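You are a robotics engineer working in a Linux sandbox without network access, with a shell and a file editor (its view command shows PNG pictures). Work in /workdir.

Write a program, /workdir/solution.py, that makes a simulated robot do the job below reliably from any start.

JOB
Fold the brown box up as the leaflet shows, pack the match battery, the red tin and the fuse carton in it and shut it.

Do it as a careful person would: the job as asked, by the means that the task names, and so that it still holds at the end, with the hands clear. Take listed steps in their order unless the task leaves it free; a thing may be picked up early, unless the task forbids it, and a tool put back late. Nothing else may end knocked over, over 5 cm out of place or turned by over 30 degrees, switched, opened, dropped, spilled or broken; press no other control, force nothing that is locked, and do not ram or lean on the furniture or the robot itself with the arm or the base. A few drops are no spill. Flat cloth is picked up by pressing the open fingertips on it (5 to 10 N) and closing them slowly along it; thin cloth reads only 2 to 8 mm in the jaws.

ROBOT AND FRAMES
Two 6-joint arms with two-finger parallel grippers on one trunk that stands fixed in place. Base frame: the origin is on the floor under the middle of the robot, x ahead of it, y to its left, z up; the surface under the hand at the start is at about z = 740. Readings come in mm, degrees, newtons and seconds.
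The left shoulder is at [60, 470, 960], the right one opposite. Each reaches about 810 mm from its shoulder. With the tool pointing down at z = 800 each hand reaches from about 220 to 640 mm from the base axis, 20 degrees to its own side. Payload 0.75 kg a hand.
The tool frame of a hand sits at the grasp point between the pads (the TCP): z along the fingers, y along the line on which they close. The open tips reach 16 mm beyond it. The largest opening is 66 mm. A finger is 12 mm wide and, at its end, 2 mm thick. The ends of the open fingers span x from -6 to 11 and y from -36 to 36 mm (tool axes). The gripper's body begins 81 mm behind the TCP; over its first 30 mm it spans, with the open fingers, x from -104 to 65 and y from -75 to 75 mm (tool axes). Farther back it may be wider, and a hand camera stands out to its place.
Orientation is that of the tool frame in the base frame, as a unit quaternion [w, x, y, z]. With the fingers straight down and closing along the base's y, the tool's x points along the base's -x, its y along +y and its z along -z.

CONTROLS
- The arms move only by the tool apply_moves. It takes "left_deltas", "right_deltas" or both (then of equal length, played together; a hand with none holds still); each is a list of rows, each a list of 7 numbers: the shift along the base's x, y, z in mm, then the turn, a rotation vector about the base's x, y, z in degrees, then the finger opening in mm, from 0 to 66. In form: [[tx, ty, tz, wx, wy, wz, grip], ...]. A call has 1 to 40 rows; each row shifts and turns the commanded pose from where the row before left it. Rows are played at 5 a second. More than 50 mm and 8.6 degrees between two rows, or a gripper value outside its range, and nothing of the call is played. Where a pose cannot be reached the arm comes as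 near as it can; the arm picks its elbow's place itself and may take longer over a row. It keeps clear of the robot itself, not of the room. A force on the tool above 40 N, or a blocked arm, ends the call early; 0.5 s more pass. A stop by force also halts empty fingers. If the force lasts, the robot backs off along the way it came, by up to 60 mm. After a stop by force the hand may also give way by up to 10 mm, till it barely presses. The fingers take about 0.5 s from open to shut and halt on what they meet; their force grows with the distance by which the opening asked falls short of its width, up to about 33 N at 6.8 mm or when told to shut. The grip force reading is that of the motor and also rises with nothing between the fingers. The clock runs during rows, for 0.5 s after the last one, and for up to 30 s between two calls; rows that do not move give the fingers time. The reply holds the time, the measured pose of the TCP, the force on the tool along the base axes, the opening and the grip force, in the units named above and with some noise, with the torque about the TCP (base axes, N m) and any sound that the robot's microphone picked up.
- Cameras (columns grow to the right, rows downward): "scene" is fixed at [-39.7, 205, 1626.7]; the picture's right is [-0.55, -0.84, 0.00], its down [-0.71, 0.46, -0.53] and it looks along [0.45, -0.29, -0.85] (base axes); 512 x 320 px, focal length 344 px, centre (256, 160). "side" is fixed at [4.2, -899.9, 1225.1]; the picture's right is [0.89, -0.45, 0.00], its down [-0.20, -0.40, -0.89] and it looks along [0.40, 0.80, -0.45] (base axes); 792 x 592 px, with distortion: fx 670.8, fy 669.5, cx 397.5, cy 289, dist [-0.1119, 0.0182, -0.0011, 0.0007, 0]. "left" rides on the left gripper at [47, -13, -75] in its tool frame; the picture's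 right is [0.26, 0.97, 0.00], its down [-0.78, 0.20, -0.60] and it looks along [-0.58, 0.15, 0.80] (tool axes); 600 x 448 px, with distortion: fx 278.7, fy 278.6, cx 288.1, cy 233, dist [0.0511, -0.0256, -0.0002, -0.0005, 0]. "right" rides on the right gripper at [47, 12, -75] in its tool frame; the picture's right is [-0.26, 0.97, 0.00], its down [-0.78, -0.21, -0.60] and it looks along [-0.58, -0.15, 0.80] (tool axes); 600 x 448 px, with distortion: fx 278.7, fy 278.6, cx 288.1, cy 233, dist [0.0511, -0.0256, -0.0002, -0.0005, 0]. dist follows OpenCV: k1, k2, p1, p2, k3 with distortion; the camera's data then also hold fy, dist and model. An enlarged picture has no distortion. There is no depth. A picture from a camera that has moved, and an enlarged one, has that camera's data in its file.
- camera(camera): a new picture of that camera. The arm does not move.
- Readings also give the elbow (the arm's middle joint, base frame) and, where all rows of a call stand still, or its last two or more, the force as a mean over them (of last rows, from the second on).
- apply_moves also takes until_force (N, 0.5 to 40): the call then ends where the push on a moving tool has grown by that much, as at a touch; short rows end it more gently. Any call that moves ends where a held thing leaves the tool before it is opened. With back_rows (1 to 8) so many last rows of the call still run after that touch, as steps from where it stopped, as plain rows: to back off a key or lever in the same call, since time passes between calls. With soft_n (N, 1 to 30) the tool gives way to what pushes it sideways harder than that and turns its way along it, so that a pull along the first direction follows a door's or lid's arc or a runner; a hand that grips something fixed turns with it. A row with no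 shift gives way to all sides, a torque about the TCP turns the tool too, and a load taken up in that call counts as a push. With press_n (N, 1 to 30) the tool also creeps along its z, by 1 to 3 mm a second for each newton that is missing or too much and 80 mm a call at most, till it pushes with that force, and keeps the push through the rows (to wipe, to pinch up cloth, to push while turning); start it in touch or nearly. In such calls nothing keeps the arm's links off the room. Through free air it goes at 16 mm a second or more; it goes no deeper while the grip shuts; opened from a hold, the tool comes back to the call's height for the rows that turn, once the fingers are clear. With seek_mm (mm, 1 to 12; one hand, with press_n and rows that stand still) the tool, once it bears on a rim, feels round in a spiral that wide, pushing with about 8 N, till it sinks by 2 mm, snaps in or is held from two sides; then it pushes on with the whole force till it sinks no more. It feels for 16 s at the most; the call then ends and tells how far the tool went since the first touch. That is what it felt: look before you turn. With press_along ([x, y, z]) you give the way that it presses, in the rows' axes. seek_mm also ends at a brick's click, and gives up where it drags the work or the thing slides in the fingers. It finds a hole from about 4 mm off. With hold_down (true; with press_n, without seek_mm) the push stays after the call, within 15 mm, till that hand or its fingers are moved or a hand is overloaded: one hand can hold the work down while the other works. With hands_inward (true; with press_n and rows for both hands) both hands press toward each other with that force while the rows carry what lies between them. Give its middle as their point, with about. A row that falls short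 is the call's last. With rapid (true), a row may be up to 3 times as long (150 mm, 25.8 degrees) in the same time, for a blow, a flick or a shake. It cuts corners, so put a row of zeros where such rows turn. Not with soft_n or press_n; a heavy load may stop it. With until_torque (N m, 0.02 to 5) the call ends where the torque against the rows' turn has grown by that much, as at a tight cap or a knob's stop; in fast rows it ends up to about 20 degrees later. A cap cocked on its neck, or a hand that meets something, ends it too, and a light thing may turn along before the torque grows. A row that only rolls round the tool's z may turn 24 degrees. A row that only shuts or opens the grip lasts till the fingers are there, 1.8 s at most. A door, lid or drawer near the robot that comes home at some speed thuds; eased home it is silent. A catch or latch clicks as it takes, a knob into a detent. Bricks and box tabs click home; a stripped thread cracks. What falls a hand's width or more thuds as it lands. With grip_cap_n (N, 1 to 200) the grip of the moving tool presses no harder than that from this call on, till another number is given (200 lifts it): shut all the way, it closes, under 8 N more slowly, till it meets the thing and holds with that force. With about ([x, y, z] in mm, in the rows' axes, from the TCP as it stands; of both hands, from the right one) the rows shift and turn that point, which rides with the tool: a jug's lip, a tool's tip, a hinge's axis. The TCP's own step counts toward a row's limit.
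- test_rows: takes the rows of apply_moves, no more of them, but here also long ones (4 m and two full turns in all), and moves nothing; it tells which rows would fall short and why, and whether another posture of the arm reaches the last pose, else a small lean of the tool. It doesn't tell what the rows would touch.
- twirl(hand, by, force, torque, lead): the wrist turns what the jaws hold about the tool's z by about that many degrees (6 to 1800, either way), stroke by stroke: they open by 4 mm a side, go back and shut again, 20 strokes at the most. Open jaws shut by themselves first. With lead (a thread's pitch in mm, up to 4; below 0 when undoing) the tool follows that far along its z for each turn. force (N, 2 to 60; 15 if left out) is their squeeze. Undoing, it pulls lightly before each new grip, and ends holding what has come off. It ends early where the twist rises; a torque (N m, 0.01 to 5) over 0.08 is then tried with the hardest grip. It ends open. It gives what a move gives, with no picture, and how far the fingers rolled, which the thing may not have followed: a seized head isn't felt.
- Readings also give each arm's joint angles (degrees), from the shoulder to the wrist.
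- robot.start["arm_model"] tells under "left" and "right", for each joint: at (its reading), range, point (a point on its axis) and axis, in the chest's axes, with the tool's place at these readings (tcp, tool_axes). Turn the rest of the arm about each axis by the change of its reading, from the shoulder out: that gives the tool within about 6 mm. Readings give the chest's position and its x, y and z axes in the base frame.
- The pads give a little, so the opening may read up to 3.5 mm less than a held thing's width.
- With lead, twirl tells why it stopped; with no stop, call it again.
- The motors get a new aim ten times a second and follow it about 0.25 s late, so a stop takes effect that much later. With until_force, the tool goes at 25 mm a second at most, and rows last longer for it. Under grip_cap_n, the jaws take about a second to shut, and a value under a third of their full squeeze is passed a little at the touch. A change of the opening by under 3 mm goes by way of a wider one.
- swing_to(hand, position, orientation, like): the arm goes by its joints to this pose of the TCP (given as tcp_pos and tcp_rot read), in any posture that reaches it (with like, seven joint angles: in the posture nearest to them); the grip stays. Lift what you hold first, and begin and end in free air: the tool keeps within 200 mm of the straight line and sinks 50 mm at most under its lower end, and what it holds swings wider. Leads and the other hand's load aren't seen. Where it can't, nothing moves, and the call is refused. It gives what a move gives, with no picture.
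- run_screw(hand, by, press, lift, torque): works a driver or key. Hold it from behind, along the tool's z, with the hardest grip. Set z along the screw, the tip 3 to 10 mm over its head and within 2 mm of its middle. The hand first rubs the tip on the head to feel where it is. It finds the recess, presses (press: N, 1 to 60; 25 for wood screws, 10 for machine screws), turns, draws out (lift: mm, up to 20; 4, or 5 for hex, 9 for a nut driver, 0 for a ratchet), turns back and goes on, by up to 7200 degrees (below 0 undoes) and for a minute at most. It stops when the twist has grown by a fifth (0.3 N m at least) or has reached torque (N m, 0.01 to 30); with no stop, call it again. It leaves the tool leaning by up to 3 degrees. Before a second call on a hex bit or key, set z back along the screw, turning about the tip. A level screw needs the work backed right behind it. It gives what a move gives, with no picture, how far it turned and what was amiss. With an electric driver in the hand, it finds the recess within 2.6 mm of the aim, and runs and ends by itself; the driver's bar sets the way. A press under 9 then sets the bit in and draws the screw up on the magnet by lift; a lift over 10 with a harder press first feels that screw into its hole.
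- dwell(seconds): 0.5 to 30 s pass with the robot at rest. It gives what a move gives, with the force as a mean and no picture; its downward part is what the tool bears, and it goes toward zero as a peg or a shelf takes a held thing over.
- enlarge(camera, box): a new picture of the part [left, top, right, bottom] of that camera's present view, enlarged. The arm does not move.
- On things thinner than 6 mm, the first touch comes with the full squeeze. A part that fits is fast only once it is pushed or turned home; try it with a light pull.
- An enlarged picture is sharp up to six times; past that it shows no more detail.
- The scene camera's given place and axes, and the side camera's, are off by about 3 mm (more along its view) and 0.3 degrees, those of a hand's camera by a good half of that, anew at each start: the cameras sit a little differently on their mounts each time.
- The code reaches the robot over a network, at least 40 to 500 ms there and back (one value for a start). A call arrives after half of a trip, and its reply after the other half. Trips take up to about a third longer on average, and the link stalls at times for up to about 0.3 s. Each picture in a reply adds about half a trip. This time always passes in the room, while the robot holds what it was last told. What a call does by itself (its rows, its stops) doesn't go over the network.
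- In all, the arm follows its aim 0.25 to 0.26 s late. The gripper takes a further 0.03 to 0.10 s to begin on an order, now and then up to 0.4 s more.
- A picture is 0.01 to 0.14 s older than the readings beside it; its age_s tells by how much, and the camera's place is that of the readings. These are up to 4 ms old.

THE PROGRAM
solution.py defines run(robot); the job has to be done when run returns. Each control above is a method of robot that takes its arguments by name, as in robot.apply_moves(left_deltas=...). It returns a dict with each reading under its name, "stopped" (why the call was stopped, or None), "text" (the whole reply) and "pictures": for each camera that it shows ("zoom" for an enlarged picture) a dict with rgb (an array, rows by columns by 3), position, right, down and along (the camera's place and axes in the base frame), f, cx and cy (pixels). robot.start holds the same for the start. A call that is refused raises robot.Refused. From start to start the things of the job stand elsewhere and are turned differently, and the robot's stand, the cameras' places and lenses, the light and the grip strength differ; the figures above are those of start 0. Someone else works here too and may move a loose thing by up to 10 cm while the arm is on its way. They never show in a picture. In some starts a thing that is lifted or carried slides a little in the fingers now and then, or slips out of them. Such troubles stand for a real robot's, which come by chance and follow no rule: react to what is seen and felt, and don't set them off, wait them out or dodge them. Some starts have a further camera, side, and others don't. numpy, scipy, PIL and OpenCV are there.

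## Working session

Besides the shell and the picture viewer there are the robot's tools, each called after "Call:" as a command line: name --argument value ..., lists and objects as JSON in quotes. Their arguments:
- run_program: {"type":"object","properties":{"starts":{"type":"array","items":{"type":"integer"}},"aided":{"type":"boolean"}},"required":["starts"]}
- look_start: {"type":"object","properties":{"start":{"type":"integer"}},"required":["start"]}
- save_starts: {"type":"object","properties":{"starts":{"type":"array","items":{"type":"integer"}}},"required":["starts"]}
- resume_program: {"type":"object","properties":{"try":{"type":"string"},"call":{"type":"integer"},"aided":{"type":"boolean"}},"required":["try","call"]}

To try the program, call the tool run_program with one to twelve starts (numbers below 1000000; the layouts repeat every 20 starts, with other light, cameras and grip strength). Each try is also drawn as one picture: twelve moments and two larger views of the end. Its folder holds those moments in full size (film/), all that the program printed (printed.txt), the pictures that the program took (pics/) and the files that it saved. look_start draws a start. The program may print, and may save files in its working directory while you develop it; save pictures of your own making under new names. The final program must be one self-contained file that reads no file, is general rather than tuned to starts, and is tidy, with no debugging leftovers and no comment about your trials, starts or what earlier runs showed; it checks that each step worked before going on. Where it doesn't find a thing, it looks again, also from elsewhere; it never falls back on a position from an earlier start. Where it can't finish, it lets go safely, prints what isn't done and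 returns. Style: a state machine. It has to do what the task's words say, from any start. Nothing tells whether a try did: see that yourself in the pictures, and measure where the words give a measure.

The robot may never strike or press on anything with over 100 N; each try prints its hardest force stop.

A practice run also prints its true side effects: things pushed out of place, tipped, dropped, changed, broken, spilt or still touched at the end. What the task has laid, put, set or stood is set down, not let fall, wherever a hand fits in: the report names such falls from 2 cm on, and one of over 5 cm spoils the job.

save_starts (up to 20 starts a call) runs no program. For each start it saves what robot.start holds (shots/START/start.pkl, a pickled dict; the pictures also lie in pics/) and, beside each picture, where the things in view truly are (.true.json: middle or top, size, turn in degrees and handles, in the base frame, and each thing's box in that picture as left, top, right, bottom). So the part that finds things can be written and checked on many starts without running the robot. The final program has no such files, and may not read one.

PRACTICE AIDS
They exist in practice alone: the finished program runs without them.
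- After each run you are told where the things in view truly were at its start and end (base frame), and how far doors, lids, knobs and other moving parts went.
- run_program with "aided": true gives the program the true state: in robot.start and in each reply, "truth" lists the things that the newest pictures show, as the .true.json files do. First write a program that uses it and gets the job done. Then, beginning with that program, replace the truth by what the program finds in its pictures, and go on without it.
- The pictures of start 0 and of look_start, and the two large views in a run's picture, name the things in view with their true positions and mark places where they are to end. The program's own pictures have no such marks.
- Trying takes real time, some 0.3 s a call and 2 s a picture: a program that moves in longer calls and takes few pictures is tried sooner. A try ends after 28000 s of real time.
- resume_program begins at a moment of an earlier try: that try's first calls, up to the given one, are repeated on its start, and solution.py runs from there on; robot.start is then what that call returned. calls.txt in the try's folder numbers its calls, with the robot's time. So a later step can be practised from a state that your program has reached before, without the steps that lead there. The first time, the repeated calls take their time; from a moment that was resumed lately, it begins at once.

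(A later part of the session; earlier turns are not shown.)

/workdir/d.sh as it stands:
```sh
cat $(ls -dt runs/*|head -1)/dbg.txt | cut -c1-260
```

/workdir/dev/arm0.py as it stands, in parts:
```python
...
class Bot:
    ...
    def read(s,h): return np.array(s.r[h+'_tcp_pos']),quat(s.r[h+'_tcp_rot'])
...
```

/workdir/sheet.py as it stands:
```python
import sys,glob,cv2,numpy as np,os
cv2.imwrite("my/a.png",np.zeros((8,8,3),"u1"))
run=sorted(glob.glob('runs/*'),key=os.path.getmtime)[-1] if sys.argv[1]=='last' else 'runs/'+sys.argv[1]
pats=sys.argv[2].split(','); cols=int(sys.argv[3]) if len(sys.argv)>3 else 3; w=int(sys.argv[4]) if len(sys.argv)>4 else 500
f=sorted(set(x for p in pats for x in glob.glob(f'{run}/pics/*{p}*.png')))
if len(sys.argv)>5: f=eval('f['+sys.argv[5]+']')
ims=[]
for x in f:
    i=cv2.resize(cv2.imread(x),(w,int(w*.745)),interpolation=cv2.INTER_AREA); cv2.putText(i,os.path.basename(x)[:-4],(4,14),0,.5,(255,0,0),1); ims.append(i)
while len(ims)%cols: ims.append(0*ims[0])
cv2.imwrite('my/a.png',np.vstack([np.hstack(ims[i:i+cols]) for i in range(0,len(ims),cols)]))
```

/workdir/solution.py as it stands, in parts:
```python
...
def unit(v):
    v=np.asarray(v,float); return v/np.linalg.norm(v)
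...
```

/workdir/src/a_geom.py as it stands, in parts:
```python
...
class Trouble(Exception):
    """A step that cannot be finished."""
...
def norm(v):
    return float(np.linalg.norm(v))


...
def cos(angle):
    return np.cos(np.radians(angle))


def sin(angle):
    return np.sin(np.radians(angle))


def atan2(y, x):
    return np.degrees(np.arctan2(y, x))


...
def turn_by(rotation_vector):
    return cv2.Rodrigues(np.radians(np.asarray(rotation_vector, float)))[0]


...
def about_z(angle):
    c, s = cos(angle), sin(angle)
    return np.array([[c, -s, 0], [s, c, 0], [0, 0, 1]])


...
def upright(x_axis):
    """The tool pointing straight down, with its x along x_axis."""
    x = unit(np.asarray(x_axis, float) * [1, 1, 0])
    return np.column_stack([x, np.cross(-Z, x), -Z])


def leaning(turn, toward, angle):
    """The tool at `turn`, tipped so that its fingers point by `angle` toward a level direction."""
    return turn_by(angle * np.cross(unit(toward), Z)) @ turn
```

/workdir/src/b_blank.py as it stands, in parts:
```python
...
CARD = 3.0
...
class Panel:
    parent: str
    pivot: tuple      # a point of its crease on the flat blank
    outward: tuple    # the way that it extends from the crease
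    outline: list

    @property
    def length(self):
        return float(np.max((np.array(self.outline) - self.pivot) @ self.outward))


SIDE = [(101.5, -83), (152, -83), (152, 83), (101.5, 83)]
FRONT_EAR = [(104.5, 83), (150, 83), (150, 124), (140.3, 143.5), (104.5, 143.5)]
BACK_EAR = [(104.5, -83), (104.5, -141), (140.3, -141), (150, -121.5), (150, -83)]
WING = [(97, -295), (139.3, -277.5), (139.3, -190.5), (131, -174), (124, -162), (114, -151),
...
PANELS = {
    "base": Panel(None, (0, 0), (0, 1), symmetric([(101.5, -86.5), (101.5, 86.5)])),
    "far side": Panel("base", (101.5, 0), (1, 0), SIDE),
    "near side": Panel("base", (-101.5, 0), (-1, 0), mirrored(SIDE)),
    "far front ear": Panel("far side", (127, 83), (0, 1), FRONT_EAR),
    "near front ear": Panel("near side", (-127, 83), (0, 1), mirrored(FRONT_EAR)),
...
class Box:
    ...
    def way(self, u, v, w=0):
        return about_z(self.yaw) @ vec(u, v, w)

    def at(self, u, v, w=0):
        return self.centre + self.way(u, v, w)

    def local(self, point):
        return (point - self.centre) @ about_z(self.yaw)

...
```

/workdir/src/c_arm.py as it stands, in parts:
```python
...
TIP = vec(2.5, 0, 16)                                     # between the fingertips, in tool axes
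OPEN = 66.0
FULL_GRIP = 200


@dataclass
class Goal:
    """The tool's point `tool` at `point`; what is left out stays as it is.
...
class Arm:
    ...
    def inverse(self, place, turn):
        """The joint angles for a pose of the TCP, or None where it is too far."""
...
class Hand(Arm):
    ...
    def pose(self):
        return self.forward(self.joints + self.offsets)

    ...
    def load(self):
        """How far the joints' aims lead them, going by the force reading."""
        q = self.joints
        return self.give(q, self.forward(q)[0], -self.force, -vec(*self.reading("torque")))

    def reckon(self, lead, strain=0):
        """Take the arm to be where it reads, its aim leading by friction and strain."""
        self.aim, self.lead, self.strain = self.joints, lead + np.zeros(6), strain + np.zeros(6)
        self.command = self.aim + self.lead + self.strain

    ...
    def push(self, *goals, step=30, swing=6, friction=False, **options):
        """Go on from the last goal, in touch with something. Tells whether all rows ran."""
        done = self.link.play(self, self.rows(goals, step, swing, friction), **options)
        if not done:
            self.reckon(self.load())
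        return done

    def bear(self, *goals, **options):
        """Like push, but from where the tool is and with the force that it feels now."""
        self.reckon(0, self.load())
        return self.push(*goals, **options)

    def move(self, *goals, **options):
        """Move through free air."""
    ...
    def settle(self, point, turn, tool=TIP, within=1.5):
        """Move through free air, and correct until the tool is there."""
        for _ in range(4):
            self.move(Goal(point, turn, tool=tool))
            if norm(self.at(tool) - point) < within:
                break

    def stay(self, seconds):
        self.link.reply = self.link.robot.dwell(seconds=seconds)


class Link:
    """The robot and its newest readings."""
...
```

```bash
cd /workdir/src
python3 - <<'E'
s=open('b_blank.py').read()
s=s.replace('''    outline: list

    @property
    def length(self):
        return float(np.max((np.array(self.outline) - self.pivot) @ self.outward))
''','''    outline: list

    @property
    def length(self):
        """From the pivot straight out to the edge."""
        points = np.array(self.outline) - self.pivot
        out, aside = points @ self.outward, points @ (-self.outward[1], self.outward[0])
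        return max(np.interp(0, *zip(*sorted([(aside[i - 1], out[i - 1]), (aside[i], out[i])])))
                   for i in range(len(out)) if aside[i - 1] * aside[i] < 0)
''')
open('b_blank.py','w').write(s)
E
cat > e_fold.py <<'E'

# ---------------------------------------------------------------- folding

class Crease:
    """One hand at a panel whose parent lies flat on the table.

    The inner fingertip stands in the crease and holds the parent down, while the hand rolls
    about it and the outer finger takes the panel's edge along. The card springs back after
    each roll, but less far, so that the next bite is deeper.
    """

    def __init__(self, hand, box, name, along=0.0):
        panel = PANELS[name]
        self.hand, self.length = hand, panel.length
        self.out = box.way(*panel.outward)
        self.axis = np.cross(Z, self.out)
        self.line = box.at(*panel.pivot, CARD) + along * self.axis
        self.straight = hand.easiest(self.line + self.out * self.length / 2, upright(self.axis))
        self.side = np.sign(self.straight[:, 1] @ self.out)

    def turn(self, roll):
        return turn_by(-roll * self.axis) @ self.straight

    def inner(self, gap):
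        return TIP - self.side * (gap / 2 + 2) * Y

    def outer(self, gap):
        return TIP + self.side * gap / 2 * Y

    @property
    def anchor(self):
        return self.hand.at(self.inner(self.hand.gap))

    def roll(self, angle, press, drag=0, twist=0, grip=None, swing=2, **options):
        goal = Goal(self.anchor, self.turn(angle), grip, -press * Z - drag * self.out,
                    -twist * self.axis, self.inner(self.hand.gap))
        done = self.hand.bear(goal, swing=swing, **options)
        self.note("roll")  #D
        return done

    def spread(self, gap, press, **options):
        """Open or close the fingers while the inner tip stays where it stands."""
        count = int(np.ceil(abs(gap - self.hand.gap) / 9))
        gaps = np.linspace(self.hand.gap, gap, count + 1)[1:]
        done = self.hand.bear(*[Goal(self.anchor, None, g, -press * Z, tool=self.inner(g))
                                for g in gaps], **options)
        self.note("spread")  #D
        return done

    def land(self, rest):
        """Stand the inner tip on the parent and the outer one on the table, astride the panel."""
        hand, reach = self.hand, self.length * cos(rest)
        gap = min(OPEN, reach + 16)
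        turn, tool = self.turn(-atan2(CARD, gap) - .6), self.outer(gap)
        spot = self.line + (reach + gap - 2) / 2 * self.out - CARD * Z
        hand.travel(spot + (10 + self.length * sin(rest)) * Z, turn, gap, tool)
        hand.settle(spot + 7 * Z, turn, tool)
        hand.push(Goal(spot, tool=tool), Goal(force=-22 * Z, rows=2))
        hand.bear(Goal(hand.at(), turn, force=-22 * Z, rows=2))
        self.note("landed")  #D

    def holds_edge(self, gap):
        return self.hand.gap > gap - 10 and self.hand.squeeze > 5

    def break_in(self, top=50):
        """The first roll, from the flat, where friction alone holds the edge."""
        hand, gap = self.hand, self.length - 2.5
        hand.push(Goal(None, self.turn(-atan2(CARD, gap) - .6), gap, -22 * Z, rows=2))
        self.note("bite")  #D
        self.roll(-1.5, 26, drag=4, twist=.1, grip=0, grip_cap_n=15)
        self.roll(6, 26, drag=7, twist=.3, swing=1.5)
        self.roll(22, 26, drag=7, twist=.4, swing=1.6, grip_cap_n=22)
        if self.holds_edge(gap):
            self.roll(top, 22, drag=5, twist=.3, swing=3)
        return self.holds_edge(gap)

    def let_back(self, rest):
        """Let the panel spring back, and stand astride it again."""
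        self.spread(self.length + 7, 14, grip_cap_n=FULL_GRIP)
        self.roll(-1, 14, swing=5)

    def stand_up(self, rest):
        """From astride a panel that stands off the table to a deep pinch on it."""
        hand = self.hand
        for _ in range(3):
            steep = rest > 33
            self.spread(0 if steep else self.length * cos(rest) - 5, 10 if steep else 18,
                        grip_cap_n=26 if steep else 20)
            if steep:
                hand.push(Goal(force=-10 * Z, rows=2))
                self.note("pinch")  #D
            if hand.gap < 12:
                return hand.gap > .8
            gap = hand.gap
            self.roll(49, 18, drag=3, twist=.3, grip=0, swing=3.5, grip_cap_n=18)
            if not self.holds_edge(gap - 10):
                return False
            rest = .6 * (rest + 50 - 12)
            self.let_back(rest)
        return False

    def overbend(self, roll, seconds):
        """With a deep pinch, bend the panel past the upright and bring it back."""
        hand, height = self.hand, 6
        foot = hand.at()
        hand.push(Goal(foot, grip=12), grip_cap_n=FULL_GRIP)
        hand.push(Goal(foot + height * Z, self.turn(0)), Goal(grip=0, rows=2), friction=True)
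        self.note("deep")  #D
        foot = hand.at() - height * Z

        def bent(angle, **load):
            return Goal(foot + height * (cos(angle) * Z - sin(angle) * self.out), self.turn(angle),
                        **load)

        hand.push(*[bent(roll * part, force=-3 * Z, torque=-.3 * self.axis)
                    for part in (.25, .5, .75, 1)], swing=4, friction=True)
        hand.stay(seconds)
        self.note("over")  #D
        hand.push(*[bent(roll * part) for part in (.66, .33, 0)], friction=True)
        self.note("back")  #D

    def squash(self, angle, seconds):
        """From a deep pinch, press the panel down toward its parent with the outer tip."""
        hand, radius, inset = self.hand, self.length - 9, 54
        foot = hand.at()
        foot[2] = self.line[2]
        hand.push(Goal(foot + 8 * Z - (inset - 35) * self.out, self.turn(3), OPEN, rows=3),
                  friction=True)
        hand.push(Goal(foot - inset * self.out, tool=self.inner(OPEN)),
                  Goal(force=-16 * Z, tool=self.inner(OPEN), rows=2))
        self.note("wide")  #D
        anchor = self.anchor

        def pressing(a):
            across, up = inset + radius * cos(a) + 1.5 * sin(a), radius * sin(a) - 1.5 * (1 + cos(a))
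            gap = np.hypot(across, up) - 2
            return Goal(anchor, self.turn(atan2(up, across)), gap, -16 * Z, tool=self.inner(gap))

        hand.bear(Goal(anchor, self.turn(28), OPEN, -16 * Z, tool=self.inner(OPEN)),
                  *[pressing(a) for a in np.linspace(90, angle, 7)], swing=4)
        hand.stay(seconds)
        self.note("squashed")  #D
        hand.push(*[pressing(a) for a in np.linspace(angle, 80, 4)[1:]],
                  Goal(anchor, self.turn(20), OPEN, -8 * Z, tool=self.inner(OPEN)))

    def leave(self, gap=36):
        hand = self.hand
        hand.bear(Goal(hand.at() + 2 * Z, grip=max(gap, hand.gap), rows=2), grip_cap_n=FULL_GRIP)
        hand.rise(self.line[2] + 75)
        self.note("left")  #D


def slide_blank(hand, box, spot, shift):
    """Press on a spot of the flat blank and draw it along the table."""
    turn = hand.easiest(spot, upright(-X))
    hand.travel(spot + 12 * Z, turn, OPEN)
    hand.settle(spot + 7 * Z, turn, within=3)
    hand.push(Goal(spot), Goal(force=-18 * Z, rows=2))
    target = hand.at() + shift
    for _ in range(2 + int(norm(shift) / 80)):
        rest = (target - hand.at()) * [1, 1, 0]
        if norm(rest) < 6:
            break
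        force = -18 * Z + 7 * unit(rest)
        hand.bear(Goal(hand.at(), turn, force=force, rows=2),
                  Goal(hand.at() + unit(rest) * min(80, norm(rest)), force=force), step=10)
    hand.bear(Goal(hand.at(), turn, force=-12 * Z, rows=2))
    hand.bear(Goal(hand.at() + 3 * Z))
    hand.rise(spot[2] + 70)


def carry_box(hand, box, centre, yaw):
    """With the hand holding one of its walls, slide the box to a new place."""
    place, turn = hand.pose
    change, moved = about_z(yaw - box.yaw), box.moved(centre, yaw)
    point, turn = moved.centre + change @ (place - box.centre), change @ turn
    hand.reckon(hand.load())
    hand.move(Goal(point, turn, tool=(0, 0, 0)), step=16, swing=3)
    return moved

E
python3 - <<'E'
s=open('/workdir/src/c_arm.py').read()
s=s.replace('''    def stay(self, seconds):''','''    def easiest(self, point, turn):
        """Of a turn and the same one with the fingers swapped, that with the wrist less wound up."""
        def winding(choice):
            q = self.inverse(point - choice @ TIP, choice)
            return np.inf if q is None else abs(q[5])
        return min(turn, turn @ about_z(180), key=winding)

    def rise(self, height):
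        point = self.at()
        if point[2] < height:
            self.reckon(self.load())
            self.move(Goal(vec(*point[:2], height)))

    def travel(self, point, turn, grip=None, tool=TIP):
        """Go up, across and down to a point."""
        here = self.at(tool)
        height = max(CLEAR_HEIGHT, point[2])
        goals = [Goal(vec(*here[:2], height), tool=tool)] if here[2] < height - 15 else []
        goals += [Goal(vec(*point[:2], height), turn, grip, tool=tool), Goal(point, tool=tool)]
        self.move(*goals, step=40, swing=8, grip_cap_n=FULL_GRIP)

    def stay(self, seconds):''')
s=s.replace("FULL_GRIP = 200\n","FULL_GRIP = 200\nCLEAR_HEIGHT = 825.0                                      # fingertips pass over the open box here\n")
open('/workdir/src/c_arm.py','w').write(s)
E
cat > z_dev.py <<'E'

import pickle
np.set_printoptions(precision=1, suppress=True, linewidth=220)
ALLOFFS={15:dict(right=[-0.1,0.26,0.07,0.8,-0.28,-4.22],left=[-0.98,-0.03,-0.54,1.35,2.42,2.3]),18:dict(right=[2.33,-0.4,1.36,-3.08,-4.39,1.56],left=[0.64,0.54,-0.61,-2.61,0.58,-1.19])}
TRUE={'left side':'far side','right side':'near side','left front ear':'far front ear','right front ear':'near front ear','left back ear':'far back ear','right back ear':'near back ear','front wall':'front','wall top':'top','inner wall':'inner','back wall':'back','lid':'lid','left lid wing':'far wing','right lid wing':'near wing','lid flap':'flap'}
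OUT=open('dbg.txt','w'); DEV={'n':0,'ang':{},'z0':738.1}
def say(*a): print(*a,file=OUT,flush=True)
class Spy:
    def __init__(s,robot): s.r=robot; s.start=robot.start; s.Refused=robot.Refused; s.take(robot.start)
    def take(s,r):
        DEV['reply']=r
        for t in r.get('truth',[]):
            if t['name'][10:] in TRUE: DEV['ang'][TRUE[t['name'][10:]]]=t['now']
            else: DEV[t['name']]=t
    def __getattr__(s,k):
        def f(**kw):
            r=getattr(s.r,k)(**kw); DEV['n']+=1; s.take(r)
            extra=[l for l in r['text'].split('\n') if not l.startswith(('left_','right_','chest','clock','left joints','right joints','stops so far','force stops'))]
            if extra and k=='apply_moves': say('   >>',' | '.join(extra)[:240])
            return r
        return f
def true_box():
    t=DEV['brown box']; b=Box(vec(*t['centre'][:2],DEV['z0']),t['yaw']%360-180); b.angle.update(DEV['ang']); return b
def short(n): return ''.join(w[0] for w in n.split()) if ' ' in n else n
def state():
    if 'brown box' not in DEV: return ''
    t=DEV['brown box']; return ' '.join(f'{short(k)}:{v:.0f}' for k,v in DEV['ang'].items() if abs(v)>.8)+f" | {t['centre'][0]:.0f} {t['centre'][1]:.0f} {t['yaw']%360-180:.0f}"+(f" tilt {t['tilt']}" if t['tilt'] else '')
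def note(tag,hand=None,tool=TIP):
    if hand is None or 'brown box' not in DEV: say(DEV['n'],DEV['reply'].get('clock'),tag,state()); return
    b=true_box(); say(DEV['n'],hand.link.reply['clock'],tag,b.local(hand.at(tool)),'F',hand.force@about_z(b.yaw),'g',hand.gap,hand.squeeze,state())
def crease_note(s,tag):
    if 'brown box' not in DEV: say(DEV['n'],tag,s.hand.gap,s.hand.squeeze); return
    h=s.hand; b=true_box(); g=h.gap; M=np.array([s.out,s.axis,Z]); z=h.pose[1][:,2]; H=b.at(*PANELS[s.name].pivot,CARD)
    say(DEV['n'],h.link.reply['clock'],tag,'in',M@(h.at(s.inner(g))-H),'out',(M@(h.at(s.outer(g))-H))[::2],'phi %.0f'%atan2(z@s.out,-z[2]),'F',(M@h.force).round(),'g',g,h.squeeze,s.name,DEV['ang'].get(s.name),state().split('|')[1])
Crease.note=crease_note
_init=Crease.__init__
def _named(s,hand,box,name,*a,**k): s.name=name; _init(s,hand,box,name,*a,**k)
Crease.__init__=_named
def setup(robot,start):
    link=Link(Spy(robot)); DEV['pics']=pickle.load(open(f'/workdir/shots/{start}/start.pkl','rb'))['pictures']
    for h in(link.left,link.right): h.offsets=vec(*ALLOFFS[start][h.name])
    return link
def zoom(link,P,cam='side',w=110):
    p=DEV['pics'][cam]; d=P-p['position']; x=p['f']*(d@p['right'])/(d@p['along'])+p['cx']; y=p['f']*(d@p['down'])/(d@p['along'])+p['cy']
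    link.robot.enlarge(camera=cam,box=[int(x-w),int(y-w*.75),int(x+w),int(y+w*.75)])
def raise_panel(hand,name,along=0):
    for k in range(3):
        box=true_box(); rest=box.angle[name]; c=Crease(hand,box,name,along); c.land(rest)
        if rest<12:
            if not c.break_in(): c.leave(); hand.link.robot.camera(camera='scene'); continue
            rest=25; c.let_back(rest)
        if c.stand_up(rest): return c
        c.leave()
    raise Trouble(name)
E
cat > t1.py <<'E'
def run(robot):
    link=setup(robot,15); L,R=link.left,link.right
    L.travel(vec(300,400,950),upright(-X))
    box=true_box(); slide_blank(R,box,box.at(0,-40,3),vec(340,-110,0)-box.centre*[1,1,0]); note('slid',R)
    c=raise_panel(R,'far side',-40); c.overbend(47,5); carry_box(R,true_box(),(405,-140),0); note('carried',R); c.leave()
    c=raise_panel(R,'near side'); c.overbend(47,5); carry_box(R,true_box(),(360,-140),0); note('carried',R); c.leave()
    zoom(link,true_box().at(0,0,30),w=140)
E
cat > /workdir/mk.sh <<'E'
cd /workdir/src; cat a_*.py b_*.py c_*.py $(ls d_*.py 2>/dev/null) e_*.py $(ls f_*.py g_*.py 2>/dev/null) z_dev.py $1.py > ../solution.py; cd ..; python3 -m py_compile solution.py
E
cd /workdir; sh mk.sh t1; python3 -c "
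exec(open('solution.py').read())
print({k:round(p.length,1) for k,p in PANELS.items() if p.parent})"
```

```text
{'far side': np.float64(50.5), 'near side': np.float64(50.5), 'far front ear': np.float64(60.5), 'near front ear': np.float64(60.5), 'far back ear': np.float64(58.0), 'near back ear': np.float64(58.0), 'front': np.float64(51.0), 'top': np.float64(6.9), 'inner': np.float64(49.6), 'back': np.float64(51.1), 'lid': np.float64(163.4), 'far wing': np.float64(42.3), 'near wing': np.float64(42.3), 'flap': np.float64(43.0)}
```

Call:
run_program --starts '[15]' --aided true

```text
start 15: the program ran to its end; ended at 115 s after 63 calls; force stops 0; side effects: none; picture: runs/034_start15/film.png
truly, at the start (base frame, mm): brown box middle [316.0, -6.0, 741.0], turned 174.0 degrees; match battery middle [346.0, 224.0, 749.0], turned -81.0 degrees; brown box inside top [316.0, -8.0, 743.0], turned 174.0 degrees; red tin middle [516.0, 372.0, 751.0], turned 127.0 degrees; fuse carton middle [517.0, 255.0, 750.0], turned 170.0 degrees; brown box right side middle [189.0, 7.0, 741.0], turned to 0.0 degrees (shut 90.0, open 0.0); brown box front wall middle [327.0, 106.0, 741.0], turned to -0.0 degrees (shut 90.0, open 0.0); brown box back wall middle [304.0, -118.0, 741.0], turned to -0.0 degrees (shut 90.0, open 0.0); brown box wall top middle [330.0, 134.0, 741.0], turned to -0.0 degrees (shut 90.0, open 0.0); brown box right front ear middle [201.0, 119.0, 741.0], turned to -0.0 degrees (shut 90.0, open 0.0); brown box right back ear middle [178.0, -104.0, 741.0], turned to 0.0 degrees (shut 90.0, open 0.0); brown box left side middle [442.0, -19.0, 741.0], turned to 0.0 degrees (shut 90.0, open 0.0); brown box inner wall middle [333.0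, 163.0, 741.0], turned to -0.0 degrees (shut 90.0, open 0.0); brown box left front ear middle [453.0, 93.0, 741.0], turned to -0.0 degrees (shut 90.0, open 0.0); brown box left back ear middle [431.0, -130.0, 741.0], turned to 0.0 degrees (shut 90.0, open 0.0); brown box lid middle [294.0, -224.0, 741.0], turned to 0.0 degrees (shut 90.0, open 0.0)
truly, at the end (base frame, mm): brown box middle [364.0, -136.0, 742.0], turned -180.0 degrees; match battery middle [346.0, 224.0, 749.0], turned -81.0 degrees; brown box inside top [364.0, -138.0, 743.0], turned -180.0 degrees; red tin middle [516.0, 372.0, 751.0], turned 127.0 degrees; fuse carton middle [517.0, 255.0, 750.0], turned 170.0 degrees; brown box right side middle [256.0, -136.0, 766.0], turned to 74.6 degrees (shut 90.0, open 0.0); brown box right front ear middle [256.0, -24.0, 766.0], turned to 0.2 degrees (shut 90.0, open 0.0); brown box right back ear middle [257.0, -248.0, 766.0], turned to 0.2 degrees (shut 90.0, open 0.0); brown box front wall middle [364.0, -24.0, 742.0], turned to 0.1 degrees (shut 90.0, open 0.0); brown box back wall middle [365.0, -248.0, 741.0], turned to 0.0 degrees (shut 90.0, open 0.0); brown box wall top middle [364.0, 5.0, 742.0], turned to -0.1 degrees (shut 90.0, open 0.0); brown box inner wall middle [363.0, 34.0, 742.0], turned to -0.0 degrees (shut 90.0, open 0.0); brown box left side middle [472.0, -135.0, 766.0], turned to 75.3 degrees (shut 90.0, open 0.0); brown box left front ear middle [472.0, -23.0, 766.0], turned to -0.1 degrees (shut 90.0, open 0.0); brown box right lid wing middle [249.0, -359.0, 742.0], turned to 0.1 degrees (shut 90.0, open 0.0); brown box left back ear middle [473.0, -247.0, 766.0], turned to 0.2 degrees (shut 90.0, open 0.0)
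truly, parts that move: brown box right side turns from 90 (shut) to 0 (open) degrees: 0 at the start, 0 to 128.4 on the way, 74.6 at the end; brown box front wall turns from 90 (shut) to 0 (open) degrees: -0 at the start, -0 to 1 on the way, 0.1 at the end; brown box back wall turns from 90 (shut) to 0 (open) degrees: -0 at the start, -0 to 0.8 on the way, 0 at the end; brown box wall top turns from 90 (shut) to 0 (open) degrees: -0 at the start, -0.1 to -0 on the way, -0.1 at the end; brown box right front ear turns from 90 (shut) to 0 (open) degrees: -0 at the start, -0 to 0.2 on the way, 0.2 at the end; brown box right back ear turns from 90 (shut) to 0 (open) degrees: 0 at the start, 0 to 0.3 on the way, 0.2 at the end; brown box left side turns from 90 (shut) to 0 (open) degrees: 0 at the start, 0 to 131 on the way, 75.3 at the end; brown box inner wall turns from 90 (shut) to 0 (open) degrees: -0 at the start, -0 to -0 on the way, -0 at the end
```

```bash
cd /workdir; sh d.sh
```

```text
9 13.1 slid [  9.1 -51.4  76.3] F [ 0.1 -0.1 -4.8] g 66.1 0.0  | 343 -95 -7
16 21.9 landed in [-10.8 -42.7  -0.1] out [56.7 -3.4] phi -3 F [ 3.  4. 21.] g 65.6 0.0 far side 0.3  343 -95 -7
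17 23.4 bite in [ -2.7 -42.9  -0.4] out [49.9 -3.3] phi -3 F [-1. -1. 18.] g 50.6 9.4 far side 1.0  343 -95 -7
18 24.8 roll in [ -2.2 -42.9  -0.5] out [49.5 -2.4] phi -2 F [10.  8. 29.] g 49.8 14.9 far side 2.2  343 -95 -7
19 26.6 roll in [ -2.5 -42.8  -0.5] out [49.   4.5] phi 6 F [ 8. -1. 25.] g 49.7 14.3 far side 9.9  343 -95 -7
20 29.4 roll in [ -2.4 -42.4  -0.4] out [44.9 18.7] phi 22 F [ 4. -3. 25.] g 49.0 18.9 far side 26.2  343 -95 -7
21 32.1 roll in [ -2.7 -42.6  -0.4] out [29.2 37.6] phi 50 F [ 6.  4. 19.] g 47.6 18.1 far side 54.2  343 -95 -7
22 33.1 spread in [ -2.5 -42.9  -0.7] out [33.8 43.5] phi 51 F [-0. -2. 15.] g 55.2 0.1 far side 22.7  343 -95 -7
23 35.9 roll in [ -2.  -42.4  -0.2] out [56.8 -0.3] phi -0 F [-3. -4. 16.] g 56.8 0.1 far side 21.3  343 -95 -7
24 37.1 spread in [ -2.1 -42.2  -0.3] out [45.1 -0.4] phi -0 F [ 9.  9. 16.] g 45.2 20.1 far side 21.4  345 -95 -7
25 40.7 roll in [ -3.1 -41.6  -0.1] out [26.7 33.5] phi 48 F [-2. -2. 18.] g 42.9 16.0 far side 71.5  345 -95 -7
26 42.2 spread in [ -3.2 -41.2  -0.9] out [34.3 42.7] phi 49 F [ 1. -1. 12.] g 55.5 0.1 far side 33.9  345 -95 -7
27 45.1 roll in [ -2.6 -41.2  -0.2] out [55.9 -0.7] phi -0 F [-1. -1. 12.] g 56.6 0.0 far side 32.6  345 -95 -7
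28 47.3 spread in [ -4.5 -42.5  -0.4] out [-0.5 -0.5] phi -1 F [ 5.  2. 12.] g 2.0 32.8 far side 86.2  350 -96 -7
29 48.3 pinch in [ -4.7 -42.6  -0.4] out [-0.7 -0.5] phi -1 F [ 7.  7. 10.] g 2.0 33.1 far side 87.0  350 -96 -7
31 51.1 deep in [ -4.6 -41.6  -0.2] out [-0.6 -0.3] phi -1 F [5. 6. 1.] g 2.0 33.0 far side 87.5  348 -97 -8
33 59.8 over in [ -6.3 -41.5  -1.4] out [-3.7  1.5] phi 47 F [-0.  1. 15.] g 1.9 33.2 far side 131.0  348 -98 -8
34 62.2 back in [ -3.9 -42.2   1.4] out [-0.3  1.3] phi -1 F [-6. -6. 10.] g 1.6 33.1 far side 89.2  348 -98 -7
35 63.8 carried [100.3 -41.    4.1] F [-9.  -4.5  8.5] g 1.6 32.8 fs:88 | 399 -136 0
37 66.1 left in [-18.  -50.2  65.2] out [19.5 62.3] phi -4 F [ 1.  0. -4.] g 35.8 0.0 far side 76.1  394 -139 -1
41 71.6 landed in [-10.    1.8   1.8] out [57.6 -2. ] phi -3 F [-2. -4. 24.] g 65.7 0.0 near side 0.3  394 -139 -1
42 72.7 bite in [4.3 0.1 0.9] out [54.3 -2.1] phi -3 F [ 4. -2. 30.] g 48.1 2.0 near side 0.0  391 -138 0
43 73.7 roll in [5.8 0.7 0.4] out [51.6 -1. ] phi -2 F [ 5.  6. 27.] g 43.8 12.6 near side 1.3  389 -137 0
44 75.5 roll in [5.8 1.1 1. ] out [51.   5.3] phi 5 F [ 8.  0. 21.] g 43.4 15.9 near side 8.3  389 -137 0
45 78.3 roll in [4.9 1.  2.1] out [47.  18.6] phi 21 F [ 8.  1. 27.] g 43.2 19.6 near side 24.0  389 -137 0
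46 81.0 roll in [2.7 1.2 3.6] out [32. 38.] phi 50 F [ 5. -3. 28.] g 43.2 19.8 near side 51.9  389 -137 0
47 82.5 spread in [ 1.1  1.7 -0.3] out [37.6 45. ] phi 51 F [-9. -4. 11.] g 56.1 0.1 near side 19.8  388 -138 0
48 85.4 roll in [0.6 1.7 0.9] out [59.1  0.6] phi -0 F [ 3.  1. 18.] g 56.5 0.1 near side 18.7  388 -138 0
49 86.4 spread in [0.6 2.  1.1] out [47.8  0.6] phi -1 F [ 3.  3. 16.] g 45.2 15.7 near side 18.4  385 -137 0
50 90.5 roll in [-0.4  2.3  0.6] out [30.6 35. ] phi 48 F [ 3. -2. 19.] g 44.3 16.0 near side 67.3  385 -137 0
51 92.1 spread in [-1.4  3.8  0.2] out [36.2 43.2] phi 49 F [-6. -4. 15.] g 55.2 0.1 near side 32.2  385 -137 0
52 94.7 roll in [-1.4  3.6  0.5] out [57.   0.5] phi -0 F [ 2.  2. 16.] g 56.4 0.0 near side 32.2  385 -137 0
53 96.9 spread in [-1.2  2.1  2.3] out [6.8 2.2] phi -1 F [2. 2. 7.] g 6.0 3.4 near side 79.8  385 -139 -2
54 97.9 pinch in [-1.8  2.5  1.8] out [2.  1.8] phi -1 F [2. 4. 7.] g 1.8 32.6 near side 87.4  383 -139 -2
56 100.9 deep in [-2.   1.6  6. ] out [1.8 6. ] phi -1 F [ 0.  0. -4.] g 1.8 33.2 near side 86.2  384 -139 -2 tilt 1
58 109.5 over in [-2.3  2.5  3.5] out [0.6 6.5] phi 46 F [6. 3. 7.] g 2.2 33.3 near side 128.4  386 -134 -2 tilt 1
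59 112.0 back in [-1.7  2.1  4.7] out [2.3 4.7] phi -0 F [-3. -6. -5.] g 2.0 33.4 near side 88.6  383 -135 -2 tilt 1
60 113.0 carried [-102.6   -2.4   12.2] F [ 4.5  6.4 -4. ] g 2.0 33.0 ns:87 fs:75 | 364 -136 0 tilt 2
62 115.2 left in [-21.9  -3.3  77.9] out [16.  76.5] phi -2 F [ 1.  0. -5.] g 36.0 0.0 near side 74.6  364 -136 0
```

```bash
cd /workdir/src
python3 - <<'E'
s=open('e_fold.py').read()
old=s[s.index("    def land(self, rest):"):s.index("    def holds_edge")]
new='''    def land(self, rest):
        """Stand the inner tip on the parent, with the outer one just off the table beyond the edge."""
        hand, reach = self.hand, self.length * cos(rest)
        gap = min(OPEN, reach + 18)
        turn, tool = self.turn(.5 - atan2(CARD, gap)), self.inner(gap)
        spot = self.line - (gap + 4 - reach) / 2 * self.out
        hand.travel(spot + (10 + self.length * sin(rest)) * Z, turn, gap, tool)
        hand.settle(spot + 7 * Z, turn, tool)
        hand.push(Goal(spot, tool=tool), Goal(force=-14 * Z, tool=tool, rows=2))
        hand.bear(Goal(self.anchor, turn, force=-14 * Z, tool=tool, rows=2))
        self.note("landed")  #D

'''
s=s.replace(old,new)
s=s.replace('''        hand.push(Goal(None, self.turn(-atan2(CARD, gap) - .6), gap, -22 * Z, rows=2))
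        self.note("bite")  #D
''','''        hand.push(Goal(None, self.turn(.5 - atan2(CARD, gap)), gap, -14 * Z,
                       bearing=self.inner(gap), rows=2))
        self.note("bite")  #D
        hand.bear(Goal(hand.at(), self.turn(-atan2(CARD, gap) - 1), force=-24 * Z, rows=3))
        self.note("down")  #D
''')
s=s.replace('''    def leave(self, gap=36):''','''    def pinch(self):
        """From astride the upright panel to a pinch on it."""
        hand = self.hand
        hand.reckon(hand.load())
        hand.move(Goal(self.line + 10 * Z, self.turn(0), 30), Goal(grip=0, rows=2))
        self.note("pinched")  #D

    def leave(self, gap=36):''')
s=s.replace('''def slide_blank(''','''def fold_ear(hand, box, name, angle, seconds):
    """Stand one fingertip in the box's corner and swing the ear onto it with the other."""
    across, along = np.sign(PANELS[name].pivot)
    corner = box.at(101.5 * across, 83 * along, CARD)
    out, ahead = box.way(across, 0), box.way(0, along)

    def on_ear(a, radius=31):
        return corner + radius * (cos(a) * ahead - sin(a) * out)

    spot = on_ear(angle + 4)
    middle = hand.easiest(spot, upright(np.cross(Z, on_ear(40) - spot)))
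    side = np.sign(middle[:, 1] @ (on_ear(40) - spot))

    def reaching(anchor, point, gap, press):
        way = unit(point - spot)
        turn = leaning(upright(side * np.cross(-Z, way) * -1), way, 5)
        return Goal(anchor, turn, gap, -press * Z, tool=TIP - side * gap / 2 * Y)

    def sweep(stations):
        anchor, gap, goals = hand.at(TIP - side * hand.gap / 2 * Y), hand.grip, []
        for station in stations:
            span = norm(on_ear(*station) - spot)
            gap = span if abs(span - gap) > 3.2 else gap
            goals.append(reaching(anchor, on_ear(*station), gap, 18))
        done = hand.bear(*goals, swing=4)
        note("sweep", hand, TIP - side * hand.gap / 2 * Y)  #D
        return done

    outside = corner + 20 * ahead + 22 * out
    first = reaching(spot, outside, norm(outside - spot), 18)
    hand.travel(spot + 58 * Z, first.turn, first.grip, first.tool)
    hand.settle(spot + 56 * Z, first.turn, first.tool, within=2.5)
    hand.settle(spot + 7 * Z, first.turn, first.tool, within=2.5)
    hand.push(Goal(spot, tool=first.tool), first)
    note("ear landed", hand, first.tool)  #D
    sweep([(-20, 24), (0, 24), (15, 25), (30, 26), (45, 28)]
          + [(a, 31) for a in np.arange(55, angle - 15, 10)])
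    anchor = hand.at(TIP - side * hand.gap / 2 * Y)
    last = reaching(anchor, on_ear(angle - 5), 3, 18)
    last.grip, last.rows = 0, 3
    hand.push(last)
    hand.stay(seconds)
    note("ear held", hand, last.tool)  #D
    sweep([(a, 31) for a in np.arange(angle - 20, 50, -15)])
    hand.bear(Goal(hand.at() + 3 * Z))
    hand.rise(corner[2] + 75)
    note("ear left", hand)  #D


def slide_blank(''')
s=s.replace("upright(side * np.cross(-Z, way) * -1)","upright(side * np.cross(Z, way))")
open('e_fold.py','w').write(s)
E
python3 - <<'E'
exec(open('/workdir/src/a_geom.py').read())
way=unit([1,2,0]); print(upright(np.cross(Z,way))[:,1]@way, leaning(upright(X),way,5)[:,2]@way)
E
cat > t2.py <<'E'
def run(robot):
    link=setup(robot,15); L,R=link.left,link.right
    link.robot.camera(camera='scene')
    c=Crease(R,true_box(),'far side',-20); c.land(75); c.stand_up(75); c.squash(141,4); c.leave()
    for n in('far back ear','near back ear','near front ear','far front ear'):
        link.robot.camera(camera='scene'); fold_ear(R,true_box(),n,142,4)
    zoom(link,true_box().at(0,0,30),w=140)
E
cd ..; sh mk.sh t2
```

```text
1.0 0.08715574274765815
```

Call:
resume_program --try "034_start15" --call 62 --aided true

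```text
start 15: the program ran to its end; ended at 236 s after 69 calls; force stops 0; side effects: spares box right front ear is still touched; picture: runs/035_start15/film.png
truly, at the start (base frame, mm): brown box middle [316.0, -6.0, 741.0], turned 174.0 degrees; match battery middle [346.0, 224.0, 749.0], turned -81.0 degrees; brown box inside top [316.0, -8.0, 743.0], turned 174.0 degrees; red tin middle [516.0, 372.0, 751.0], turned 127.0 degrees; fuse carton middle [517.0, 255.0, 750.0], turned 170.0 degrees; brown box right side middle [189.0, 7.0, 741.0], turned to 0.0 degrees (shut 90.0, open 0.0); brown box front wall middle [327.0, 106.0, 741.0], turned to -0.0 degrees (shut 90.0, open 0.0); brown box back wall middle [304.0, -118.0, 741.0], turned to -0.0 degrees (shut 90.0, open 0.0); brown box wall top middle [330.0, 134.0, 741.0], turned to -0.0 degrees (shut 90.0, open 0.0); brown box right front ear middle [201.0, 119.0, 741.0], turned to -0.0 degrees (shut 90.0, open 0.0); brown box right back ear middle [178.0, -104.0, 741.0], turned to 0.0 degrees (shut 90.0, open 0.0); brown box left side middle [442.0, -19.0, 741.0], turned to 0.0 degrees (shut 90.0, open 0.0); brown box inner wall middle [333.0, 163.0, 741.0], turned to -0.0 degrees (shut 90.0, open 0.0); brown box left front ear middle [453.0, 93.0, 741.0], turned to -0.0 degrees (shut 90.0, open 0.0); brown box left back ear middle [431.0, -130.0, 741.0], turned to 0.0 degrees (shut 90.0, open 0.0); brown box lid middle [294.0, -224.0, 741.0], turned to 0.0 degrees (shut 90.0, open 0.0)
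truly, at the end (base frame, mm): brown box middle [361.0, -97.0, 742.0], turned -142.0 degrees; match battery middle [346.0, 224.0, 749.0], turned -81.0 degrees; brown box inside top [362.0, -99.0, 743.0], turned -142.0 degrees; red tin middle [516.0, 372.0, 751.0], turned 127.0 degrees; fuse carton middle [517.0, 255.0, 750.0], turned 170.0 degrees; brown box left front ear middle [375.0, 28.0, 777.0], turned to 76.9 degrees (shut 90.0, open 0.0); brown box left side middle [450.0, -28.0, 764.0], turned to 62.9 degrees (shut 90.0, open 0.0); brown box front wall middle [292.0, -8.0, 742.0], turned to 0.6 degrees (shut 90.0, open 0.0); brown box wall top middle [274.0, 14.0, 742.0], turned to 0.0 degrees (shut 90.0, open 0.0); brown box inner wall middle [257.0, 37.0, 742.0], turned to -0.0 degrees (shut 90.0, open 0.0); brown box left back ear middle [487.0, -115.0, 777.0], turned to 72.9 degrees (shut 90.0, open 0.0); brown box right front ear middle [197.0, -82.0, 760.0], turned to 6.4 degrees (shut 90.0, open 0.0); brown box back wall middle [429.0, -186.0, 742.0], turned to -0.0 degrees (shut 90.0, open 0.0); brown box right side middle [265.0, -172.0, 757.0], turned to 38.5 degrees (shut 90.0, open 0.0); brown box right back ear middle [336.0, -257.0, 762.0], turned to 12.8 degrees (shut 90.0, open 0.0); brown box left lid wing middle [589.0, -202.0, 742.0], turned to 0.7 degrees (shut 90.0, open 0.0)
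truly, parts that move: brown box right side turns from 90 (shut) to 0 (open) degrees: 0 at the start, 0 to 128.4 on the way, 38.5 at the end; brown box front wall turns from 90 (shut) to 0 (open) degrees: -0 at the start, -0 to 3.6 on the way, 0.6 at the end; brown box back wall turns from 90 (shut) to 0 (open) degrees: -0 at the start, -1.8 to 0.9 on the way, -0 at the end; brown box wall top turns from 90 (shut) to 0 (open) degrees: -0 at the start, -0.1 to -0 on the way, 0 at the end; brown box right front ear turns from 90 (shut) to 0 (open) degrees: -0 at the start, -0 to 10.1 on the way, 6.4 at the end; brown box right back ear turns from 90 (shut) to 0 (open) degrees: 0 at the start, 0 to 17.4 on the way, 12.8 at the end; brown box left side turns from 90 (shut) to 0 (open) degrees: 0 at the start, 0 to 131 on the way, 62.9 at the end; brown box inner wall turns from 90 (shut) to 0 (open) degrees: -0 at the start, -0 to -0 on the way, -0 at the end
```

```bash
cd /workdir; sh d.sh; python3 sheet.py last zoom 1 700
```

```text
8 123.3 landed in [-11.  -21.7  -0.4] out [22.  -3.3] phi -5 F [ 2.  1. 14.] g 31.1 0.3 far side 75.3  364 -136 0
9 124.8 spread in [ -4.7 -21.9  -0.4] out [-0.6 -0.7] phi -4 F [10.  6.  8.] g 2.2 33.2 far side 87.0  363 -136 -1
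10 125.8 pinch in [ -3.9 -23.7  -0.4] out [ 0.2 -0.7] phi -4 F [9. 5. 7.] g 2.1 32.6 far side 86.9  362 -136 0
12 128.3 wide in [-24.4 -20.8  -0.2] out [42.9  3.7] phi 3 F [ 1. -0. 10.] g 65.4 0.0 far side 76.0  332 -141 1
14 136.6 squashed in [-18.  -26.3  -0.6] out [ 3.8 24. ] phi 48 F [ 4.  1. 12.] g 30.9 0.0 far side 109.8  331 -142 1
17 140.8 left in [-18.1 -25.5  58.8] out [45.8 80.9] phi 19 F [ 0.  0. -5.] g 65.7 0.2 far side 76.0  329 -144 1
23 147.2 ear landed [ 82.6 -59.1   3.1] F [3.9 2.  7.8] g 60.2 0.4 ns:74 fs:76 fbe:2 | 329 -144 0
24 153.8 sweep [ 81.3 -61.2   2.8] F [-7.6 -7.8 20.7] g 10.3 0.1 ns:74 fs:71 fbe:119 | 329 -147 -1
26 159.7 ear held [ 80.2 -62.2   3.1] F [-0.9  0.1 19.2] g 3.3 10.7 ns:74 fs:71 fbe:128 | 335 -141 -5
27 162.3 sweep [ 81.3 -62.7   3.2] F [ 8.1  7.6 12.7] g 42.0 1.7 ns:74 fs:71 fbe:74 | 336 -139 -4
29 164.4 ear left [ 78.3 -81.1  79.1] F [ 1.  -0.1 -4.6] g 41.4 0.0 ns:74 fs:71 fbe:74 | 336 -139 -4
   >> right hand out of reach, approached as far as the arm can: row 2 (row 2: the arm would meet the robot's body; short by 24.0 mm and 0.0 degrees)
   >> right hand out of reach, approached as far as the arm can: row 1 (row 1: the arm would meet the robot's body; short by 24.0 mm and 0.0 degrees)
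   >> right hand out of reach, approached as far as the arm can: row 1 (row 1: the arm would meet the robot's body; short by 24.0 mm and 0.0 degrees)
   >> right hand out of reach, approached as far as the arm can: row 1 (row 1: the arm would meet the robot's body; short by 23.0 mm and 1.0 degrees)
   >> right hand out of reach, approached as far as the arm can: row 1 (row 1: the arm would meet the robot's body; short by 27.0 mm and 1.0 degrees)
37 171.6 ear landed [-84.9 -60.2  31.9] F [-0.3 -0.   7.4] g 61.1 1.4 ns:72 back:1 fs:71 fbe:74 | 336 -139 -4 tilt 1
38 178.4 sweep [-150.4  -73.    25.4] F [-5.6 -4.7  3. ] g 11.2 0.0 ns:25 nfe:10 nbe:17 fs:71 fbe:73 | 350 -73 24
40 184.3 ear held [-153.9  -72.6   20.4] F [2.4 0.8 2.9] g 0.0 24.6 ns:19 nfe:10 nbe:17 fs:71 fbe:73 | 350 -75 24
41 186.9 sweep [-159.8  -61.8   11.3] F [ 4.3  3.7 -2.7] g 41.2 0.0 ns:21 nfe:10 nbe:12 fs:71 fbe:73 | 349 -81 28
43 189.1 ear left [-166.8  -78.7   78.1] F [-0.4  0.3 -4.2] g 41.2 0.1 ns:33 nfe:7 nbe:12 fs:71 fbe:73 | 349 -81 28
   >> right hand out of reach, approached as far as the arm can: row 1 (row 1: the arm would meet the robot's body; short by 21.0 mm and 1.0 degrees)
   >> right hand out of reach, approached as far as the arm can: row 1 (row 1: the arm would meet the robot's body; short by 23.0 mm and 0.0 degrees)
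   >> right hand out of reach, approached as far as the arm can: row 1 (row 1: the arm would meet the robot's body; short by 23.0 mm and 0.0 degrees)
   >> right hand out of reach, approached as far as the arm can: row 1 (row 1: the arm would meet the robot's body; short by 22.0 mm and 0.0 degrees)
   >> right hand out of reach, approached as far as the arm can: row 1 (row 1: the arm would meet the robot's body; short by 22.0 mm and 0.0 degrees)
51 196.7 ear landed [-81.3  58.   54.3] F [0.  0.2 1.9] g 60.2 0.1 ns:33 nfe:6 nbe:12 fs:71 fbe:73 | 349 -81 28
52 203.3 sweep [-91.7  49.4  32.3] F [ 5.   4.3 -4. ] g 11.2 0.1 ns:33 nfe:6 nbe:12 fs:71 fbe:73 | 349 -81 28
54 209.2 ear held [-102.9   40.8   13.5] F [ 4.5  3.7 -3. ] g 0.3 25.6 ns:33 nfe:6 nbe:12 fs:71 fbe:73 | 349 -81 28
55 211.8 sweep [-101.4   42.3    7.8] F [-5.4 -3.8  3.8] g 41.5 0.3 ns:31 nfe:7 nbe:12 fs:71 fbe:73 | 347 -87 29
57 213.8 ear left [-95.9  61.4  74.3] F [-0.3 -0.9 -4.1] g 41.3 0.1 ns:33 nfe:6 nbe:12 fs:71 fbe:73 | 345 -88 30
62 218.9 ear landed [95.6 60.2  3.2] F [ 9.1  2.9 16. ] g 60.4 0.0 ns:35 nfe:4 nbe:12 front:1 fs:61 ffe:-1 fbe:73 | 338 -97 32
63 225.5 sweep [90.7 62.6  3.2] F [-12.   -0.8  13.5] g 10.8 0.1 ns:36 nfe:3 nbe:13 fs:60 ffe:131 fbe:73 | 350 -96 38
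65 231.4 ear held [86.5 67.6  4.2] F [ 1.7  1.6 14.5] g 2.2 32.7 ns:37 nfe:6 nbe:13 front:4 back:-2 fs:63 ffe:133 fbe:73 | 356 -96 39 tilt 3
66 234.0 sweep [88.1 64.4  3.3] F [-6.  -4.4 13.3] g 41.2 0.3 ns:38 nfe:7 nbe:13 fs:63 ffe:77 fbe:73 | 360 -97 38
68 236.2 ear left [80.2 82.8 69.3] F [ 0.6 -0.7 -4.1] g 40.9 0.0 ns:38 nfe:6 nbe:13 fs:63 ffe:77 fbe:73 | 361 -97 38
```

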